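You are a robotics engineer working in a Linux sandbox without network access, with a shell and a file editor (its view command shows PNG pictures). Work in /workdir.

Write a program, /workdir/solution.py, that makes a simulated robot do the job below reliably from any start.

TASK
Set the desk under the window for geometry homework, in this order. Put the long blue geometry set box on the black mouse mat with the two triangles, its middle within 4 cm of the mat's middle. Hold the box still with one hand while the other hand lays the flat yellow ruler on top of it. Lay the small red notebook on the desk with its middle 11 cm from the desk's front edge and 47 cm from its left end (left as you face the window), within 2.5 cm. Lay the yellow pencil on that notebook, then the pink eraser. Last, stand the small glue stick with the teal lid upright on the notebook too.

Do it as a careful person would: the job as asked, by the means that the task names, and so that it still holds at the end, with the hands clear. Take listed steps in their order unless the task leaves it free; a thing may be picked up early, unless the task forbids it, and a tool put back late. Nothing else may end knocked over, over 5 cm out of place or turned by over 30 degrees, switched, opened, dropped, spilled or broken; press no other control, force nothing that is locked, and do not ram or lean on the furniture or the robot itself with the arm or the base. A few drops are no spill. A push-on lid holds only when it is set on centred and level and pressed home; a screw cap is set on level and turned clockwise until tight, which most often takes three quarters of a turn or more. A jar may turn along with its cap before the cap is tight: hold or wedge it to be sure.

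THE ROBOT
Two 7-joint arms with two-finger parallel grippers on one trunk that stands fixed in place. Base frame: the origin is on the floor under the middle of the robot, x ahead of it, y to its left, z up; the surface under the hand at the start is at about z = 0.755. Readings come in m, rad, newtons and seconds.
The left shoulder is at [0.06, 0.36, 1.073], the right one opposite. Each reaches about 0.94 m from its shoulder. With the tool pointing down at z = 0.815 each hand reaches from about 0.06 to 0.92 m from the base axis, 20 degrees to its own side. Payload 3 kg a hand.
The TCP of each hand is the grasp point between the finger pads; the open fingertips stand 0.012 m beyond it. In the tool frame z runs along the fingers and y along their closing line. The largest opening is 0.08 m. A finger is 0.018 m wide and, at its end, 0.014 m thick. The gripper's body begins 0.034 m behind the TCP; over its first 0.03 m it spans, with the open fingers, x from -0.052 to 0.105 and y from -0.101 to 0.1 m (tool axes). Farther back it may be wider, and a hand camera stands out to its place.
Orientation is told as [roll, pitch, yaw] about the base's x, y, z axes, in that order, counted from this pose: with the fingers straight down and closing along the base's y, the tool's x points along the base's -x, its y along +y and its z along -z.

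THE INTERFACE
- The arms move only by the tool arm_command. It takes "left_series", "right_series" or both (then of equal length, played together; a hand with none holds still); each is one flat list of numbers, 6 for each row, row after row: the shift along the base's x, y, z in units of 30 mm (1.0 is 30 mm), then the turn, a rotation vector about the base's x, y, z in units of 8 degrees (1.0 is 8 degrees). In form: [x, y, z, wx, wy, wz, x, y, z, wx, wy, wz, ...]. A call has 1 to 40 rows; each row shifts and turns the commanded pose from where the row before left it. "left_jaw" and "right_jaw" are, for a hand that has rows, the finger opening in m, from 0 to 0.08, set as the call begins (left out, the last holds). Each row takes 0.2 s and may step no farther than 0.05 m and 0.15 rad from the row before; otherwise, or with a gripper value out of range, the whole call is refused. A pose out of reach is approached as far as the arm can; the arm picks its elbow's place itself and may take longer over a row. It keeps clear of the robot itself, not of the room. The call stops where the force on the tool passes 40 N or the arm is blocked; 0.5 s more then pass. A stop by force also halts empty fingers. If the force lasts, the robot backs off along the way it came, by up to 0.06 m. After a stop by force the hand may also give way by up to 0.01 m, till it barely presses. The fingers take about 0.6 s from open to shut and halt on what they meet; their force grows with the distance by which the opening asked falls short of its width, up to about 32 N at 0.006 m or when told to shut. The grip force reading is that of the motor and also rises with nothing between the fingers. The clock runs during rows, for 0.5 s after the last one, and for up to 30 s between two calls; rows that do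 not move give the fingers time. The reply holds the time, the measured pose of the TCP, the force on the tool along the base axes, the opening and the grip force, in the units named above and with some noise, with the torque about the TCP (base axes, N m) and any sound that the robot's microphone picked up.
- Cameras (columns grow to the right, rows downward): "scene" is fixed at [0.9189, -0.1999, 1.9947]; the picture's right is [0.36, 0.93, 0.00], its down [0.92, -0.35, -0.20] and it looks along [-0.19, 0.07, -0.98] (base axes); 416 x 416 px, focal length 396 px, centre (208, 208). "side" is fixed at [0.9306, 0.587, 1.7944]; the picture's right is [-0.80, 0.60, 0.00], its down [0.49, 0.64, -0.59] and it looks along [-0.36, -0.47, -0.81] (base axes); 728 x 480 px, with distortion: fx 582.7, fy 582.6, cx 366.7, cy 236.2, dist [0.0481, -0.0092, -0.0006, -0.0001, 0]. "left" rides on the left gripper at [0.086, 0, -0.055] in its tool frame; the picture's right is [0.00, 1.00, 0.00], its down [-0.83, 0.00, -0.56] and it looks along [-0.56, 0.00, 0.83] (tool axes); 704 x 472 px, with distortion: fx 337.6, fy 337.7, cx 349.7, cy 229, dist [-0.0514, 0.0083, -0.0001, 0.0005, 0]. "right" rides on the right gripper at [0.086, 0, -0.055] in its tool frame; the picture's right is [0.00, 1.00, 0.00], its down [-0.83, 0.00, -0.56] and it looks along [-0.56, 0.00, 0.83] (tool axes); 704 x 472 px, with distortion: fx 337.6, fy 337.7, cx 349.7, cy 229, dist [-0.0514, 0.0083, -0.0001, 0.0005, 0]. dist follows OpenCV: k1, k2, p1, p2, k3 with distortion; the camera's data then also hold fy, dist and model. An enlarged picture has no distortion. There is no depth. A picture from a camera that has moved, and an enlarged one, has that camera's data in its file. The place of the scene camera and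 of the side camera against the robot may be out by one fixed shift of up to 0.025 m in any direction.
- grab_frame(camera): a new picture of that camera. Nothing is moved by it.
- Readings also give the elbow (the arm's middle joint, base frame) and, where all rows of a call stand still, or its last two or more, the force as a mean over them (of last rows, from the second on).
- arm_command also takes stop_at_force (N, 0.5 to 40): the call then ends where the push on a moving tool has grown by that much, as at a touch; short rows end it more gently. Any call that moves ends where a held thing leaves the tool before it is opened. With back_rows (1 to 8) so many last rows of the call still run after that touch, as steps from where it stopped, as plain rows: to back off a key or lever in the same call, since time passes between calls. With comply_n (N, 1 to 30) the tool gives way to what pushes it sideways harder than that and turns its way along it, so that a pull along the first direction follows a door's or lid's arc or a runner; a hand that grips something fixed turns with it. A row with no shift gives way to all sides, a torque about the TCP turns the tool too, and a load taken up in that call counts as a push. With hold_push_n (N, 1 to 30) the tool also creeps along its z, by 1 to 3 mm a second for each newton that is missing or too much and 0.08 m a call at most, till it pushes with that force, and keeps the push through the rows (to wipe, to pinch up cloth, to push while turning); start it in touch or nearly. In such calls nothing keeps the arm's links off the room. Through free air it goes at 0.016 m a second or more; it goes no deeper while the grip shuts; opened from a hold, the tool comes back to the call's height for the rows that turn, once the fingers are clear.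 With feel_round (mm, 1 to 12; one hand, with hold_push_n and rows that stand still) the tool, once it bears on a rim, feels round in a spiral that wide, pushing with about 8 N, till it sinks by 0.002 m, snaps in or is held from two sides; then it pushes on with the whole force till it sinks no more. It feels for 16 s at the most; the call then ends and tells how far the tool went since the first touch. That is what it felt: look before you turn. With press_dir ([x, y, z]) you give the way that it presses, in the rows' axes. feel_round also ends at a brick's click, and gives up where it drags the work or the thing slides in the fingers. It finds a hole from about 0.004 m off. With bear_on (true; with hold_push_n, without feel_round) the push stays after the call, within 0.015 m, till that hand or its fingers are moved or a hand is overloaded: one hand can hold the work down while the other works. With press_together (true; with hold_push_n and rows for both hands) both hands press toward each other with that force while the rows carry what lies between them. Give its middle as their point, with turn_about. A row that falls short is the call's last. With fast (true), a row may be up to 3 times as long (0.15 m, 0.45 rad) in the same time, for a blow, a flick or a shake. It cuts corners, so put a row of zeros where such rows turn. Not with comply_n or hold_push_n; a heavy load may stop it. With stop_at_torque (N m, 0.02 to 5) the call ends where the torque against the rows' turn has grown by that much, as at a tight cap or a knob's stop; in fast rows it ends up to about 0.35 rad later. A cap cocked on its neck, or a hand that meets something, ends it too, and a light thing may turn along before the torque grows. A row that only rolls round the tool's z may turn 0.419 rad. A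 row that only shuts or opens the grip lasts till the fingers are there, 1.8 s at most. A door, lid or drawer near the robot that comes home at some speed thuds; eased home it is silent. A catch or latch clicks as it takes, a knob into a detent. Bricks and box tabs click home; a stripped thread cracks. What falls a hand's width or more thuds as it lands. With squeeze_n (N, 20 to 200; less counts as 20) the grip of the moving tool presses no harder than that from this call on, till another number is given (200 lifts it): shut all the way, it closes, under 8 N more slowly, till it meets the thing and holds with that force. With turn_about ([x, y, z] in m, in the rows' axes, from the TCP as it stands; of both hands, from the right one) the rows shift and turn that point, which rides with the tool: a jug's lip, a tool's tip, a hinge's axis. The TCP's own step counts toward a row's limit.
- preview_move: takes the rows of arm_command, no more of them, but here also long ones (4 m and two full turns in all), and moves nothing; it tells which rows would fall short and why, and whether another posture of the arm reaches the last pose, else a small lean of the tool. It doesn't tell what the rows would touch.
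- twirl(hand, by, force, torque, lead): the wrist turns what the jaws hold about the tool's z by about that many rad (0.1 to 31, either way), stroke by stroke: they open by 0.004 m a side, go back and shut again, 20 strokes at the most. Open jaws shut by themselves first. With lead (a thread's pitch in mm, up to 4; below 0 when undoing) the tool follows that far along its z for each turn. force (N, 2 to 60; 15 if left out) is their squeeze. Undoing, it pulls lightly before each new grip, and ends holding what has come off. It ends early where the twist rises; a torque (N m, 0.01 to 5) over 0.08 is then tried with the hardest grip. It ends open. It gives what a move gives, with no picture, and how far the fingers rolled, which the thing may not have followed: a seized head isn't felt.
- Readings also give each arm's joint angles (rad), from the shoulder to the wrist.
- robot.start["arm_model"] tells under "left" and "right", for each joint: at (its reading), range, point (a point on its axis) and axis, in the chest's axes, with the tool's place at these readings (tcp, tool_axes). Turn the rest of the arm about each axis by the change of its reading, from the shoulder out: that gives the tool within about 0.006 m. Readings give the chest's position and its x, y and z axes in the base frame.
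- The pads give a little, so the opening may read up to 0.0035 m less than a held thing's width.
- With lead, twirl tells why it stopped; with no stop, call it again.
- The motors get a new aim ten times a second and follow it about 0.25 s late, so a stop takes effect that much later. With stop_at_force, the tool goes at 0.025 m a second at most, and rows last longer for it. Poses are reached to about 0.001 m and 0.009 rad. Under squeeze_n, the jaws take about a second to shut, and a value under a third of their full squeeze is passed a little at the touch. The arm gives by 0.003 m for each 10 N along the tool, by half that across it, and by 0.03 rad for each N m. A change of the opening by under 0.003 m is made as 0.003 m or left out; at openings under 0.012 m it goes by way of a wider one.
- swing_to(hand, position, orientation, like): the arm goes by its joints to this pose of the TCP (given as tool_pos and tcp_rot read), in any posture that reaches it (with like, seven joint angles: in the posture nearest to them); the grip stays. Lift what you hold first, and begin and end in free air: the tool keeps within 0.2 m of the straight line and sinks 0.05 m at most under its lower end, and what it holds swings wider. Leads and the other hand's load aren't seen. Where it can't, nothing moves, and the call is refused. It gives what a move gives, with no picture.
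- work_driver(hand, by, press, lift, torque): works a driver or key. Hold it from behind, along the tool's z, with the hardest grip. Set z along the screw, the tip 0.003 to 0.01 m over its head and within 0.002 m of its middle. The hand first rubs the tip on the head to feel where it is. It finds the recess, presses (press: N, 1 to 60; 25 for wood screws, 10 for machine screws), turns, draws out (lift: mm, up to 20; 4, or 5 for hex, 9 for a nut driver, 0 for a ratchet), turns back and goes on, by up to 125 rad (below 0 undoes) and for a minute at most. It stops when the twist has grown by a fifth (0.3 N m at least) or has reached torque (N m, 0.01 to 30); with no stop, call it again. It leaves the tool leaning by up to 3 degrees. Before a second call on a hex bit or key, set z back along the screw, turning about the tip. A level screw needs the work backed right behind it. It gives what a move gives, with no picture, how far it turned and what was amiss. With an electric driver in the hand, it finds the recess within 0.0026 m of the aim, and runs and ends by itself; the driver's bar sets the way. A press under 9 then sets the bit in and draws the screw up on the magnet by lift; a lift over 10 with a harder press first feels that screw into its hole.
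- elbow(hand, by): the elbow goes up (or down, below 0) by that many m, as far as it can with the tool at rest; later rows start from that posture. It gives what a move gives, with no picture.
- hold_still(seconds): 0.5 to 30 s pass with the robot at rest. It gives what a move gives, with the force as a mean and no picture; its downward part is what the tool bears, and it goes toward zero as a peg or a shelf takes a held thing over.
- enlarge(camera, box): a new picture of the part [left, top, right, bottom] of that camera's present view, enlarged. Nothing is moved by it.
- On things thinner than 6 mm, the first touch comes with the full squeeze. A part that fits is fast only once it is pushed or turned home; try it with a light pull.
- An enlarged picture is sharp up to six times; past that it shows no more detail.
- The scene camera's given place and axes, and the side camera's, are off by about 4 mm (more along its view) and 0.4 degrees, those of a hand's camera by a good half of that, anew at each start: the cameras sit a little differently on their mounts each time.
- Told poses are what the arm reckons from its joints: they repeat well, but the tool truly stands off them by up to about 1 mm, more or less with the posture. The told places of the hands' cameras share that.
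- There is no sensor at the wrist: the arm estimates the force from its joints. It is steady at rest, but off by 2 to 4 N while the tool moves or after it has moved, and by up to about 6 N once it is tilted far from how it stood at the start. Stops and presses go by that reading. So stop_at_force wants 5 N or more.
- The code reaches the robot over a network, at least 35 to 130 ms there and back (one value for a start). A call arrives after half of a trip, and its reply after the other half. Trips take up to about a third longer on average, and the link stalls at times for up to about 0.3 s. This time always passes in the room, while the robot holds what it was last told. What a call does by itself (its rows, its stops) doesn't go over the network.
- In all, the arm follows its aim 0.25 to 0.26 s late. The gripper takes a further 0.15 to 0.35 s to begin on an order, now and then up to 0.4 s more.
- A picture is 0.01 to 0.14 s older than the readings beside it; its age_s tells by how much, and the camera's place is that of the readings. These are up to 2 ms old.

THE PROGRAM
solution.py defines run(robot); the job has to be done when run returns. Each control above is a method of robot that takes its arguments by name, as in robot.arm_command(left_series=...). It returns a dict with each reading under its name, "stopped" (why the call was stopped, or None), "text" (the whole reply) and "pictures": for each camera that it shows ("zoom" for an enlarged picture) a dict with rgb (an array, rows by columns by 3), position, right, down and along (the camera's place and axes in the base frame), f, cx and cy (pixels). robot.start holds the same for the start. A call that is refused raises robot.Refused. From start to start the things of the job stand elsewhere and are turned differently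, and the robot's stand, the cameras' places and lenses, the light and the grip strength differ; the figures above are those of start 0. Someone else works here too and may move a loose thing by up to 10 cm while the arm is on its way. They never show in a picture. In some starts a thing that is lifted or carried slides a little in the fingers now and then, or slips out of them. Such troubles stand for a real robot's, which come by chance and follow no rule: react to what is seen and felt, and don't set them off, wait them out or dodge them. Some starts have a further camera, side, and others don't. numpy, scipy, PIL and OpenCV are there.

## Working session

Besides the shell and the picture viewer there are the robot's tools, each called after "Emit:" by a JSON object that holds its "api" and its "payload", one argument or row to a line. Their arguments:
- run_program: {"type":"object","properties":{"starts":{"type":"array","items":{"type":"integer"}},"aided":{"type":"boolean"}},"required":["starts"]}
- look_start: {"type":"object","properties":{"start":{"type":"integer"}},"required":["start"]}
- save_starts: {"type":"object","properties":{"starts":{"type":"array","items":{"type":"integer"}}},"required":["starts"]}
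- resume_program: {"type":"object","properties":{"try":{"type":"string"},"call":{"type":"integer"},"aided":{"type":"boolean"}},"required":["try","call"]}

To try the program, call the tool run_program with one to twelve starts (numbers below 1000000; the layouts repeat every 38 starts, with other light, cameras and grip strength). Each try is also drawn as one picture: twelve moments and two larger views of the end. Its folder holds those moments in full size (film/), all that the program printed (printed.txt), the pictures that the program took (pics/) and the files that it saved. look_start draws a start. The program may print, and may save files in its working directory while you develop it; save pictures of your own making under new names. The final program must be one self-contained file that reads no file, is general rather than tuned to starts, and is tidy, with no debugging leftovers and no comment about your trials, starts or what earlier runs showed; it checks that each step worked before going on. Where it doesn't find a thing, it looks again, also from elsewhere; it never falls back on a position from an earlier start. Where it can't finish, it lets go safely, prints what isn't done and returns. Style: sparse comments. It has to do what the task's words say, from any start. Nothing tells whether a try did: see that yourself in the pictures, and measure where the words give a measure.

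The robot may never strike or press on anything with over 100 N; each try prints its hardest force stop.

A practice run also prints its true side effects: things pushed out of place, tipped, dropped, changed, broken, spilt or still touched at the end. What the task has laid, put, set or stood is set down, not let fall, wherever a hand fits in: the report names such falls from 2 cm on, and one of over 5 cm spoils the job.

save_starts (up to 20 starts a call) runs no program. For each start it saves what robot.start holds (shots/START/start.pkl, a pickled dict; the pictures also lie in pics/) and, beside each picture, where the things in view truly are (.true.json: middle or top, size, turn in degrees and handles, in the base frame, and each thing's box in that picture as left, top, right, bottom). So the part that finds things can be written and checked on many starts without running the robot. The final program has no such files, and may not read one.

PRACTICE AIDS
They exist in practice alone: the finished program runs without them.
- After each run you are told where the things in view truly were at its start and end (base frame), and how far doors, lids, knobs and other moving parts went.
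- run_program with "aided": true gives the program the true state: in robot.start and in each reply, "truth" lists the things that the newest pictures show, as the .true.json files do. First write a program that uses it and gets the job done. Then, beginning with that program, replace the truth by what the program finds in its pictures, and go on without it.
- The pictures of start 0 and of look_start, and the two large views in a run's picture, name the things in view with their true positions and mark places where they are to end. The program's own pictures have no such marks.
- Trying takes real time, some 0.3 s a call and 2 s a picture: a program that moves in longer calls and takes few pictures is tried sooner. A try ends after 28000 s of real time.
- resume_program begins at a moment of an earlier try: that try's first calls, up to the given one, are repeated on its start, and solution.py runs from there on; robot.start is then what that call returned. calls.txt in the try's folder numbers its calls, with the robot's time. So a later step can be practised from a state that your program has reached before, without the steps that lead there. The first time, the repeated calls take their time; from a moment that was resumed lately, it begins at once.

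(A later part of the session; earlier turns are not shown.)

Emit:
{"api": "run_program", "payload": {
  "starts": [8,13,14,15,16,17],
  "aided": true
}}

```text
start 8: the program ran to its end; ended at 389 s after 169 calls; force stops 0; side effects: none; picture: runs/016_start8/film.png
truly, at the start (base frame, m): geometry set box middle [0.788, -0.423, 0.797], turned -125.0 degrees; mouse mat middle [0.82, -0.07, 0.756], turned -90.0 degrees; ruler middle [0.579, -0.059, 0.756], turned -107.0 degrees; notebook middle [0.66, 0.368, 0.81], turned 1.0 degrees; window desk top [0.84, -0.05, 0.755], turned -90.0 degrees; pencil middle [0.659, -0.182, 0.758], turned -98.0 degrees; big pink eraser middle [0.751, -0.263, 0.764], turned 161.0 degrees; glue stick middle [0.76, 0.13, 0.78], turned -90.0 degrees; workbook middle [0.699, 0.363, 0.798], turned -83.0 degrees; workbook middle [0.697, 0.367, 0.789], turned -84.0 degrees; workbook middle [0.702, 0.362, 0.781], turned -90.0 degrees; earphone case middle [0.77, 0.365, 0.828], turned -85.0 degrees; workbook middle [0.7, 0.366, 0.774], turned -86.0 degrees; glue stick lid middle [0.76, 0.13, 0.812], turned -90.0 degrees; workbook middle [0.703, 0.365, 0.767], turned -86.0 degrees; workbook middle [0.702, 0.363, 0.759], turned -83.0 degrees
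truly, at the end (base frame, m): geometry set box middle [0.802, -0.073, 0.8], turned -85.0 degrees; mouse mat middle [0.82, -0.07, 0.756], turned -90.0 degrees; ruler middle [0.803, -0.1, 0.844], turned -85.0 degrees; notebook middle [0.644, 0.064, 0.762], turned -1.0 degrees; window desk top [0.84, -0.05, 0.755], turned -90.0 degrees; pencil middle [0.62, 0.057, 0.772], turned -90.0 degrees; big pink eraser middle [0.664, 0.036, 0.777], turned 90.0 degrees; glue stick middle [0.658, 0.103, 0.794], turned -117.0 degrees; pen middle [0.6, -0.51, 0.759], turned -90.0 degrees; workbook middle [0.699, 0.362, 0.798], turned -83.0 degrees; workbook middle [0.697, 0.367, 0.789], turned -84.0 degrees
truly, parts that move: desk lamp head turns from 0 (shut) to 50 (open) degrees: 0.1 at the start, 0.1 to 0.1 on the way, 0.1 at the end; monitor power key slides from 0 (shut) to 2 (open) mm: -0 at the start, -0 to -0 on the way, -0 at the end; grey laptop lid turns from 0 (shut) to 110 (open) degrees: -0 at the start, -0 to -0 on the way, -0 at the end; desk lamp key slides from 0 (shut) to 2 (open) mm: -0 at the start, -0 to -0 on the way, -0 at the end
Trying again: the box slipped out.
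Trying again: the ruler may have moved.
Trying again: the notebook slipped out.
Trying again: the glue slipped out.
The desk is set.

start 13: the program ran to its end; ended at 324 s after 139 calls; force stops 1, the hardest at 40 N; side effects: none; picture: runs/016_start13/film.png
truly, at the start (base frame, m): geometry set box middle [0.741, -0.391, 0.797], turned -151.0 degrees; mouse mat middle [0.77, -0.12, 0.756], turned -90.0 degrees; ruler middle [0.536, -0.059, 0.756], turned -105.0 degrees; notebook middle [0.61, 0.318, 0.81], turned 1.0 degrees; window desk top [0.79, -0.1, 0.755], turned -90.0 degrees; pencil middle [0.551, -0.216, 0.758], turned -5.0 degrees; big pink eraser middle [0.521, -0.285, 0.764], turned -1.0 degrees; glue stick middle [0.71, 0.08, 0.78], turned -90.0 degrees; workbook middle [0.649, 0.313, 0.798], turned -83.0 degrees; workbook middle [0.647, 0.317, 0.789], turned -84.0 degrees; workbook middle [0.652, 0.312, 0.781], turned -90.0 degrees; workbook middle [0.65, 0.316, 0.774], turned -86.0 degrees; glue stick lid middle [0.71, 0.08, 0.812], turned -90.0 degrees; earphone case middle [0.72, 0.315, 0.828], turned -85.0 degrees; workbook middle [0.653, 0.315, 0.767], turned -86.0 degrees; workbook middle [0.652, 0.313, 0.759], turned -83.0 degrees
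truly, at the end (base frame, m): geometry set box middle [0.772, -0.117, 0.8], turned -90.0 degrees; mouse mat middle [0.77, -0.12, 0.756], turned -90.0 degrees; ruler middle [0.772, -0.143, 0.844], turned -89.0 degrees; notebook middle [0.595, 0.016, 0.762], turned 0.0 degrees; window desk top [0.79, -0.1, 0.755], turned -90.0 degrees; pencil middle [0.569, 0.027, 0.772], turned 90.0 degrees; big pink eraser middle [0.625, -0.014, 0.777], turned 90.0 degrees; glue stick middle [0.608, 0.052, 0.794], turned -98.0 degrees; pen middle [0.55, -0.56, 0.759], turned -90.0 degrees; workbook middle [0.649, 0.312, 0.798], turned -83.0 degrees; workbook middle [0.647, 0.317, 0.789], turned -84.0 degrees; workbook middle [0.652, 0.312, 0.781], turned -90.0 degrees; workbook middle [0.65, 0.316, 0.774], turned -86.0 degrees; workbook middle [0.653, 0.315, 0.767], turned -86.0 degrees; workbook middle [0.652, 0.313, 0.759], turned -83.0 degrees
truly, parts that move: desk lamp head turns from 0 (shut) to 50 (open) degrees: 0.1 at the start, 0.1 to 0.1 on the way, 0.1 at the end; monitor power key slides from 0 (shut) to 2 (open) mm: -0 at the start, -0 to -0 on the way, -0 at the end; grey laptop lid turns from 0 (shut) to 110 (open) degrees: -0 at the start, -0 to -0 on the way, -0 at the end; desk lamp key slides from 0 (shut) to 2 (open) mm: -0 at the start, -0 to -0 on the way, -0 at the end; hand fan rotor turns from 0 (shut) to 360 (open) degrees: -0 at the start, -0 to -0 on the way, -0 at the end
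The desk is set.

start 14: the program ran to its end; ended at 351 s after 150 calls; force stops 0; side effects: none; picture: runs/016_start14/film.png
truly, at the start (base frame, m): geometry set box middle [0.758, -0.32, 0.797], turned -125.0 degrees; mouse mat middle [0.77, -0.02, 0.756], turned -90.0 degrees; ruler middle [0.521, 0.045, 0.756], turned -87.0 degrees; notebook middle [0.61, 0.418, 0.81], turned 1.0 degrees; window desk top [0.79, 0.0, 0.755], turned -90.0 degrees; pencil middle [0.569, -0.079, 0.758], turned -4.0 degrees; big pink eraser middle [0.532, -0.294, 0.764], turned 122.0 degrees; glue stick middle [0.71, 0.18, 0.78], turned -90.0 degrees; workbook middle [0.649, 0.413, 0.798], turned -83.0 degrees; earphone case middle [0.72, 0.415, 0.828], turned -85.0 degrees; workbook middle [0.647, 0.417, 0.789], turned -84.0 degrees; workbook middle [0.652, 0.412, 0.781], turned -90.0 degrees; glue stick lid middle [0.71, 0.18, 0.812], turned -90.0 degrees; workbook middle [0.65, 0.416, 0.774], turned -86.0 degrees; workbook middle [0.653, 0.415, 0.767], turned -86.0 degrees; workbook middle [0.652, 0.413, 0.759], turned -83.0 degrees
truly, at the end (base frame, m): geometry set box middle [0.772, -0.013, 0.8], turned -90.0 degrees; mouse mat middle [0.77, -0.02, 0.756], turned -90.0 degrees; ruler middle [0.771, -0.043, 0.844], turned -90.0 degrees; notebook middle [0.594, 0.121, 0.762], turned 0.0 degrees; window desk top [0.79, 0.0, 0.755], turned -90.0 degrees; pencil middle [0.568, 0.129, 0.772], turned 90.0 degrees; big pink eraser middle [0.623, 0.094, 0.777], turned 90.0 degrees; glue stick middle [0.607, 0.158, 0.794], turned -115.0 degrees; pen middle [0.55, -0.46, 0.759], turned -90.0 degrees; workbook middle [0.649, 0.412, 0.798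], turned -83.0 degrees; workbook middle [0.647, 0.417, 0.789], turned -84.0 degrees; workbook middle [0.652, 0.412, 0.781], turned -90.0 degrees; workbook middle [0.65, 0.416, 0.774], turned -86.0 degrees; workbook middle [0.653, 0.415, 0.767], turned -86.0 degrees; workbook middle [0.652, 0.413, 0.759], turned -83.0 degrees; earphone case middle [0.72, 0.415, 0.828], turned -85.0 degrees
truly, parts that move: desk lamp head turns from 0 (shut) to 50 (open) degrees: 0.1 at the start, 0.1 to 0.1 on the way, 0.1 at the end; monitor power key slides from 0 (shut) to 2 (open) mm: -0 at the start, -0 to -0 on the way, -0 at the end; grey laptop lid turns from 0 (shut) to 110 (open) degrees: -0 at the start, -0 to -0 on the way, -0 at the end; desk lamp key slides from 0 (shut) to 2 (open) mm: -0 at the start, -0 to -0 on the way, -0 at the end; hand fan rotor turns from 0 (shut) to 360 (open) degrees: -0 at the start, -0 to -0 on the way, -0 at the end
Trying again: the box may have moved.
Trying again: the glue slipped out.
The desk is set.

start 15: the program ran to its end; ended at 324 s after 139 calls; force stops 0; side effects: none; picture: runs/016_start15/film.png
truly, at the start (base frame, m): geometry set box middle [0.569, -0.468, 0.797], turned -91.0 degrees; mouse mat middle [0.72, -0.07, 0.756], turned -90.0 degrees; ruler middle [0.499, -0.209, 0.756], turned 93.0 degrees; notebook middle [0.56, 0.368, 0.81], turned 1.0 degrees; window desk top [0.74, -0.05, 0.755], turned -90.0 degrees; pencil middle [0.57, -0.12, 0.758], turned -90.0 degrees; big pink eraser middle [0.64, -0.533, 0.764], turned -118.0 degrees; glue stick middle [0.66, 0.13, 0.78], turned -90.0 degrees; glue stick lid middle [0.66, 0.13, 0.812], turned -90.0 degrees; earphone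 case middle [0.67, 0.365, 0.828], turned -85.0 degrees; workbook middle [0.599, 0.363, 0.798], turned -83.0 degrees; workbook middle [0.597, 0.367, 0.789], turned -84.0 degrees; workbook middle [0.602, 0.362, 0.781], turned -90.0 degrees; workbook middle [0.6, 0.366, 0.774], turned -86.0 degrees; workbook middle [0.603, 0.365, 0.767], turned -86.0 degrees; workbook middle [0.602, 0.363, 0.759], turned -83.0 degrees
truly, at the end (base frame, m): geometry set box middle [0.719, -0.067, 0.8], turned -89.0 degrees; mouse mat middle [0.72, -0.07, 0.756], turned -90.0 degrees; ruler middle [0.718, -0.093, 0.844], turned 90.0 degrees; notebook middle [0.545, 0.068, 0.762], turned 0.0 degrees; window desk top [0.74, -0.05, 0.755], turned -90.0 degrees; pencil middle [0.519, 0.059, 0.772], turned -89.0 degrees; big pink eraser middle [0.569, 0.04, 0.777], turned -89.0 degrees; glue stick middle [0.558, 0.105, 0.794], turned -106.0 degrees; pen middle [0.5, -0.51, 0.759], turned -90.0 degrees; workbook middle [0.599, 0.362, 0.798], turned -83.0 degrees; workbook middle [0.597, 0.367, 0.789], turned -84.0 degrees; workbook middle [0.602, 0.362, 0.781], turned -90.0 degrees; workbook middle [0.6, 0.366, 0.774], turned -86.0 degrees; workbook middle [0.603, 0.365, 0.767], turned -86.0 degrees; workbook middle [0.602, 0.363, 0.759], turned -83.0 degrees; earphone case middle [0.67, 0.364, 0.828], turned -85.0 degrees
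truly, parts that move: desk lamp head turns from 0 (shut) to 50 (open) degrees: 0.1 at the start, 0.1 to 0.1 on the way, 0.1 at the end; grey laptop lid turns from 0 (shut) to 110 (open) degrees: -0 at the start, -0 to -0 on the way, -0 at the end; desk lamp key slides from 0 (shut) to 2 (open) mm: -0 at the start, -0 to -0 on the way, -0 at the end; hand fan rotor turns from 0 (shut) to 360 (open) degrees: -0 at the start, -0 to -0 on the way, -0 at the end
Trying again: the box may have moved.
The desk is set.

start 16: the program ran to its end; ended at 330 s after 132 calls; force stops 1, the hardest at 40 N; side effects: none; picture: runs/016_start16/film.png
truly, at the start (base frame, m): geometry set box middle [0.756, -0.563, 0.797], turned -110.0 degrees; mouse mat middle [0.79, -0.128, 0.756], turned 98.0 degrees; ruler middle [0.54, 0.014, 0.756], turned -135.0 degrees; notebook middle [0.61, 0.318, 0.81], turned 1.0 degrees; window desk top [0.79, -0.1, 0.755], turned -90.0 degrees; pencil middle [0.722, -0.354, 0.758], turned -19.0 degrees; big pink eraser middle [0.603, -0.51, 0.764], turned 93.0 degrees; glue stick middle [0.71, 0.08, 0.78], turned -90.0 degrees; glue stick lid middle [0.71, 0.08, 0.812], turned -90.0 degrees; workbook middle [0.649, 0.313, 0.798], turned -83.0 degrees; earphone case middle [0.72, 0.315, 0.828], turned -85.0 degrees; workbook middle [0.647, 0.317, 0.789], turned -84.0 degrees; workbook middle [0.652, 0.312, 0.781], turned -90.0 degrees; workbook middle [0.65, 0.316, 0.774], turned -86.0 degrees; workbook middle [0.653, 0.315, 0.767], turned -86.0 degrees; workbook middle [0.652, 0.313, 0.759], turned -83.0 degrees
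truly, at the end (base frame, m): geometry set box middle [0.794, -0.128, 0.8], turned -75.0 degrees; mouse mat middle [0.79, -0.128, 0.756], turned 98.0 degrees; ruler middle [0.801, -0.153, 0.844], turned -75.0 degrees; notebook middle [0.594, 0.02, 0.762], turned 0.0 degrees; window desk top [0.79, -0.1, 0.755], turned -90.0 degrees; pencil middle [0.569, 0.006, 0.772], turned -90.0 degrees; big pink eraser middle [0.624, -0.013, 0.777], turned 91.0 degrees; glue stick middle [0.604, 0.056, 0.794], turned -99.0 degrees; pen middle [0.55, -0.56, 0.759], turned -90.0 degrees; workbook middle [0.649, 0.312, 0.798], turned -83.0 degrees; workbook middle [0.647, 0.317, 0.789], turned -84.0 degrees; workbook middle [0.652, 0.312, 0.781], turned -90.0 degrees; workbook middle [0.65, 0.316, 0.774], turned -86.0 degrees; workbook middle [0.653, 0.315, 0.767], turned -86.0 degrees; workbook middle [0.652, 0.313, 0.759], turned -83.0 degrees
truly, parts that move: desk lamp head turns from 0 (shut) to 50 (open) degrees: 0.1 at the start, 0.1 to 0.1 on the way, 0.1 at the end; monitor power key slides from 0 (shut) to 2 (open) mm: -0 at the start, -0 to -0 on the way, -0 at the end; grey laptop lid turns from 0 (shut) to 110 (open) degrees: -0 at the start, -0 to -0 on the way, -0 at the end; desk lamp key slides from 0 (shut) to 2 (open) mm: -0 at the start, -0 to -0 on the way, -0 at the end; hand fan rotor turns from 0 (shut) to 360 (open) degrees: -0 at the start, -0 to -0 on the way, -0 at the end
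The desk is set.

start 17: the program ran to its end; ended at 381 s after 159 calls; force stops 0; side effects: none; picture: runs/016_start17/film.png
truly, at the start (base frame, m): geometry set box middle [0.763, -0.36, 0.797], turned 129.0 degrees; mouse mat middle [0.77, -0.12, 0.756], turned -90.0 degrees; ruler middle [0.566, -0.022, 0.756], turned -79.0 degrees; notebook middle [0.61, 0.318, 0.81], turned 1.0 degrees; window desk top [0.79, -0.1, 0.755], turned -90.0 degrees; pencil middle [0.523, -0.272, 0.758], turned 109.0 degrees; big pink eraser middle [0.779, -0.55, 0.764], turned 144.0 degrees; glue stick middle [0.71, 0.08, 0.78], turned -90.0 degrees; glue stick lid middle [0.71, 0.08, 0.812], turned -90.0 degrees; earphone case middle [0.72, 0.315, 0.828], turned -85.0 degrees; workbook middle [0.649, 0.313, 0.798], turned -83.0 degrees; workbook middle [0.647, 0.317, 0.789], turned -84.0 degrees; workbook middle [0.652, 0.313, 0.781], turned -90.0 degrees; workbook middle [0.65, 0.317, 0.774], turned -86.0 degrees; workbook middle [0.653, 0.315, 0.767], turned -86.0 degrees; workbook middle [0.652, 0.314, 0.759], turned -83.0 degrees
truly, at the end (base frame, m): geometry set box middle [0.773, -0.121, 0.8], turned 95.0 degrees; mouse mat middle [0.77, -0.12, 0.756], turned -90.0 degrees; ruler middle [0.774, -0.147, 0.844], turned -86.0 degrees; notebook middle [0.594, 0.016, 0.762], turned 0.0 degrees; window desk top [0.79, -0.1, 0.755], turned -90.0 degrees; pencil middle [0.571, 0.023, 0.772], turned 91.0 degrees; big pink eraser middle [0.619, -0.017, 0.777], turned 91.0 degrees; glue stick middle [0.61, 0.052, 0.794], turned -98.0 degrees; pen middle [0.55, -0.56, 0.759], turned -90.0 degrees; workbook middle [0.649, 0.312, 0.798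], turned -83.0 degrees; workbook middle [0.647, 0.317, 0.789], turned -84.0 degrees; workbook middle [0.652, 0.312, 0.781], turned -90.0 degrees; workbook middle [0.65, 0.316, 0.774], turned -86.0 degrees; workbook middle [0.653, 0.315, 0.767], turned -86.0 degrees; workbook middle [0.652, 0.314, 0.759], turned -83.0 degrees
truly, parts that move: desk lamp head turns from 0 (shut) to 50 (open) degrees: 0.1 at the start, 0.1 to 0.1 on the way, 0.1 at the end; monitor power key slides from 0 (shut) to 2 (open) mm: -0 at the start, -0 to -0 on the way, -0 at the end; grey laptop lid turns from 0 (shut) to 110 (open) degrees: -0 at the start, -0 to -0 on the way, -0 at the end; desk lamp key slides from 0 (shut) to 2 (open) mm: -0 at the start, -0 to -0 on the way, -0 at the end
The desk is set.
```

```bash
cd /workdir; ls runs | tail -12; grep -B4 -A3 "passed its limit" runs/016_start1[36]/log.txt | cut -c1-260
```

```text
014_start0
014_start12
014_start7
015_start12
015_start20
015_start7
016_start13
016_start14
016_start15
016_start16
016_start17
016_start8
runs/016_start13/log.txt- 196.6 pic 18 near_pencil right
runs/016_start13/log.txt- 196.6      near pencil [0.543, -0.219] -6 z0.755 err [-8.0, -3.0] dz 0 q 0.75 shift [ 1.1 -0.3]
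runs/016_start13/log.txt- 196.6 pic 19 near_pencil right
runs/016_start13/log.txt- 196.6      near pencil [0.543, -0.218] -6 z0.755 err [-8.0, -2.0] dz 0 q 0.74 shift [-0.   0.3]
runs/016_start13/log.txt: 200.1    pick/touch_down right [0.5414, -0.2178, 0.7669] [0.0, -0.0, -5.0] F [-0.4, 1.7, 3.9] w 0.026 0.0  STOP row 14 (right hand): the force on the tool passed its limit at 40 N (the readings are from after th err [-0.001, 0.0, 0.00
runs/016_start13/log.txt- 203.2    clasp/jaws right [0.5413, -0.2178, 0.767] [0.0, -0.0, -5.0] F [0.6, 1.6, 1.0] w 0.0062 31.4  ODD ['stops so far: 1, the hardest at 40 N']
runs/016_start13/log.txt- 206.7    carry/move_loaded right [0.5687, 0.0165, 0.8204] [0.0, -0.0, 90.0] F [0.3, -0.4, 0.5] w 0.0062 31.3  ODD ['stops so far: 1, the hardest at 40 N']
runs/016_start13/log.txt- 210.7    set_down/touch_down right [0.5697, 0.0163, 0.78] [0.0, -0.0, 90.0] F [-0.9, -0.1, 5.1] w 0.0062 31.3  STOP row 16 (right hand): touch; the commanded pose now  err [0.0, 0.0, 0.005, 0.115, -0.115, -0.608] ODD ['stops so far: 1
--
runs/016_start16/log.txt- 196.9      near pencil [0.709, -0.35] 161 z0.755 err [-13.0, 4.0] dz 0 q 0.60 shift [0. 0.]
runs/016_start16/log.txt- 200.8    pick/touch_down right [0.7084, -0.3495, 0.7668] [0.0, 0.0, 161.0] F [0.4, 1.1, 0.3] w 0.027 0.0  STOP row 14 (right hand): touch; the commanded pose now  err [-0.001, 0.001, 0.004, 0.172, 0.0, -0.482]
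runs/016_start16/log.txt- 204.0    clasp/jaws right [0.7085, -0.3496, 0.7668] [0.0, 0.0, 161.0] F [0.8, 1.0, -0.1] w 0.0065 28.1 
runs/016_start16/log.txt- 207.8    carry/move_loaded right [0.566, 0.0181, 0.82] [0.0, 0.0, 90.0] F [2.8, -1.5, 0.5] w 0.0065 27.9 
runs/016_start16/log.txt: 211.8    set_down/touch_down right [0.5666, 0.0193, 0.7798] [0.0, -0.0, 91.0] F [-1.4, 0.8, 2.1] w 0.0065 28.3  STOP row 16 (right hand): the force on the tool passed its limit at 40 N (the readings are from after th err [-0.0, 0.002,
runs/016_start16/log.txt- 214.0    release/jaws right [0.5665, 0.0192, 0.7798] [0.0, -0.0, 91.0] F [-0.8, 1.2, -0.3] w 0.0223 0.1  ODD ['stops so far: 1, the hardest at 40 N']
runs/016_start16/log.txt- 215.2    set_down/release right [0.5668, 0.0196, 0.8351] [0.0, -0.0, 91.0] F [0.2, 0.5, 0.5] w 0.0223 0.1  ODD ['stops so far: 1, the hardest at 40 N']
runs/016_start16/log.txt- 215.2 == step pencil 1
```

```bash
cd /workdir/dev; wc -l a_motion.py b_vision.py c_scene.py d_job.py dbg.py; cat a_motion.py
```

```text
  228 a_motion.py
  176 b_vision.py
  165 c_scene.py
  525 d_job.py
   62 dbg.py
 1156 total
"""Sets the desk for geometry homework with two arms and their hand cameras.

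A pose is [x, y, z, roll, pitch, yaw], in metres and degrees, in the base frame.
"""
from dataclasses import dataclass, replace
from itertools import product

import cv2
import numpy as np
from scipy.spatial.transform import Rotation

DESK_Z = 0.755
TRAVEL_Z = 0.93
TIP = 0.0125
OTHER = {"left": "right", "right": "left"}
SIDE = {"left": 1, "right": -1}
YAW_RANGE = {"left": (-190, 65), "right": (-65, 190)}
SIZES = {
    "mat": (0.25, 0.2, 0.003),
    "pile": (0.244, 0.24, 0.048),
    "case": (0.1, 0.085, 0.05),
    "box": (0.22, 0.05, 0.085),
    "notebook": (0.139, 0.097, 0.013),
    "ruler": (0.16, 0.034, 0.003),
    "pencil": (0.18, 0.008, 0.007),
    "eraser": (0.06, 0.026, 0.018),
    "glue": (0.026, 0.026, 0.062),
}
FALLEN_GLUE = (0.062, 0.026, 0.026)


class Mishap(Exception):
    """An attempt at a step didn't work."""


def heading(yaw):
    return np.array([np.cos(np.radians(yaw)), np.sin(np.radians(yaw))])


def wrap(angle, period=360):
    return (angle + period / 2) % period - period / 2


def grid(*spans, step=0.008):
    axes = [np.linspace(a, b, int(np.ceil(abs(b - a) / step)) + 1) for a, b in spans]
    return np.stack(np.meshgrid(*axes), -1).reshape(-1, len(spans))


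@dataclass
class Thing:
    """A cuboid, or a cylinder if it is as wide as long, with its middle at xy, its foot at z and its length along yaw.

    With a tilt, its forward end is raised by that angle about the middle of its foot.
    """
    name: str
    xy: np.ndarray
    yaw: float
    z: float
    size: tuple
    tilt: float = 0

    @property
    def top(self):
        return self.z + self.size[2]

    @property
    def round(self):
        return self.size[0] == self.size[1]

    @property
    def kind(self):
        return "fallen glue" if self.size == FALLEN_GLUE else self.name

    def facing(self, yaw, period=180):
        return replace(self, yaw=yaw + wrap(self.yaw - yaw, period))

    def point(self, along=0, across=0):
        return self.xy + along * heading(self.yaw) + across * heading(self.yaw + 90)

    def local(self, xy):
        return (xy - self.xy) @ np.array([heading(self.yaw), heading(self.yaw + 90)]).T

    def covers(self, xy, margin=0):
        return bool((np.abs(self.local(xy)) < np.array(self.size[:2]) / 2 - margin).all())

    def area(self, margin=0):
        corners = self.corners()[:, :2]
        return np.array([corners.min(axis=0) - margin, corners.max(axis=0) + margin])

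    def corners(self):
        plan = heading(np.arange(0, 360, 30)).T if self.round else np.array([(1, 1), (-1, 1), (-1, -1), (1, -1)])
        run, rise = heading(self.tilt)
        return np.array([[*self.point(along * run, across), z + along * rise]
                         for z in (self.z, self.top) for along, across in plan * self.size[:2] / 2])

    def sole(self):
        spots = grid(*[(-size / 2, size / 2) for size in self.size[:2]])
        return np.c_[self.point(spots[:, :1], spots[:, 1:]), np.full(len(spots), self.z)]

    def distance(self, points):
        """Signed distance of points from the surface."""
        local = np.c_[self.local(points[:, :2]), points[:, 2] - (self.z + self.top) / 2]
        out = np.abs(local) - np.array(self.size) / 2
        return np.linalg.norm(np.maximum(out, 0), axis=1) + np.minimum(out.max(axis=1), 0)


def gap(points, things):
    return min((thing.distance(points).min() for thing in things), default=1.0)


def pose_at(xy, z, yaw=0, pitch=0, roll=0):
    return np.array([xy[0], xy[1], z, roll, pitch, yaw], float)


def moved(pose, x=0, y=0, z=0):
    return pose + [x, y, z, 0, 0, 0]


def at_height(pose, z):
    return moved(pose, z=z - pose[2])


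def tool_axes(pose):
    return Rotation.from_euler("xyz", pose[3:], degrees=True).as_matrix() * [-1, 1, -1]


def between(way, step, turn):
    poses = [way[0]]
    for goal in way[1:]:
        change = goal - poses[-1]
        count = np.ceil(max(np.linalg.norm(change[:3]) / step, np.abs(change[3:]).sum() / turn, 1))
        poses.extend(np.linspace(poses[-1], goal, int(count) + 1)[1:])
    return np.array(poses)


HAND_BODY = np.vstack([grid((-0.04, 0.04), (-0.102, 0.102), (-0.034, -0.034)),
                       grid((-0.052, 0.105), (-0.035, 0.035), (-0.034, -0.034))])
FINGER = np.vstack([grid((-0.009, 0.009), (0, 0.014), (-0.012, 0.012), step=0.005),
                    grid((-0.011, 0.011), (0.005, 0.035), (-0.03, -0.03))])


def hand_points(pose, opening):
    finger = FINGER + [0, opening / 2, 0]
    return np.vstack([HAND_BODY, finger, finger * [1, -1, 1]]) @ tool_axes(pose).T + pose[:3]


def spare_reach(hand, pose):
    along = tool_axes(pose)[:, 2]
    wrist = pose[:3] - 0.207 * along - (0.06, 0.36 * SIDE[hand], 1.073)
    axial = wrist @ along
    return 0.71 - np.hypot(np.linalg.norm(wrist - axial * along) - 0.088, axial)


def reaches(hand, pose):
    return spare_reach(hand, pose) > 0 and YAW_RANGE[hand][0] <= pose[5] <= YAW_RANGE[hand][1]


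def drawn_in(hand, pose):
    """The pose, brought toward the shoulder as far as the arm needs."""
    while spare_reach(hand, pose) < 0.008:
        pose = moved(pose, *0.005 * ((0.06, 0.36 * SIDE[hand]) - pose[:2]))
    return pose


class Arms:
    """Moves the hands through poses and keeps track of the commanded ones."""

    def __init__(self, robot):
        self.robot = robot
        self.reply = robot.start
        self.aim = {hand: np.zeros(6) for hand in SIDE}
        self.aim = {hand: self.pose(hand) for hand in SIDE}

    def pose(self, hand):
        angles = np.degrees(self.reply[hand + "_tcp_rot"])
        aim = self.aim[hand][3:]
        return np.r_[self.reply[hand + "_tool_pos"], aim + wrap(angles - aim)]

    def width(self, hand):
        return self.reply[hand + "_width"]

    def look(self, hand):
        return View(self.robot.grab_frame(camera=hand)["pictures"][hand], self.width(hand))

    def try_move(self, hand, *way, jaw=None, step=0.04, rest=0, **options):
        """True if the hand got to the end of the way."""
        poses = between([self.aim[hand], *way] + [way[-1]] * rest, step, 8)
        turns = Rotation.from_euler("xyz", poses[:, 3:], degrees=True)
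        rows = np.c_[np.diff(poses[:, :3], axis=0) / 0.03, (turns[1:] * turns[:-1].inv()).as_rotvec(degrees=True) / 8]
        if jaw is not None:
            options.update({hand + "_jaw": float(np.clip(jaw, 0, 0.08)), "squeeze_n": 20})
        for first in range(0, len(rows), 40):
            self.reply = self.robot.arm_command(**{hand + "_series": rows[first:first + 40].ravel().tolist()}, **options)
            self.aim[hand] = poses[min(first + 40, len(rows))].copy()
            error = self.pose(hand) - self.aim[hand]
            short = self.reply["stopped"] or np.linalg.norm(error[:3]) > 0.008 or np.abs(error[3:]).max() > 3
            self.aim[hand] += error * (np.abs(error) > [0.0018, 0.0018, 0 if short else 0.0025, 0.7, 0.7, 0.7])
            if short:
                return False
        return True

    def move(self, hand, *way, **options):
        if not self.try_move(hand, *way, **options):
            raise Mishap(f"the {hand} hand was stopped: {self.reply['stopped'] or 'it fell short'}")

    def shift(self, hand, x=0, y=0, z=0, **options):
        self.move(hand, moved(self.aim[hand], x, y, z), **options)

    def jaws(self, hand, opening):
        self.try_move(hand, self.aim[hand], jaw=opening, rest=6)
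        return self.width(hand)

    def touch_down(self, hand, goal, beyond=0.005, force=6):
        """Sinks to the goal and a little beyond, or till something bears; gives the height over the goal."""
        level = at_height(goal, self.aim[hand][2] - 0.001)
        self.try_move(hand, level, moved(goal, z=-beyond), step=0.003, stop_at_force=force)
        return self.aim[hand][2] - goal[2]

    def travel(self, hand, goal, **options):
        """Takes an empty hand to the goal, over all that is on the desk."""
        here = self.aim[hand]
        way = [drawn_in(hand, at_height(pose, max(pose[2], TRAVEL_Z))) for pose in (here, goal)]
        self.move(hand, *way, goal, **options)

    def park(self, hand):
        rest = pose_at((0.36, 0.48 * SIDE[hand]), 1.05)
        if np.linalg.norm(self.aim[hand] - rest) > 0.01:
            self.travel(hand, rest)
```

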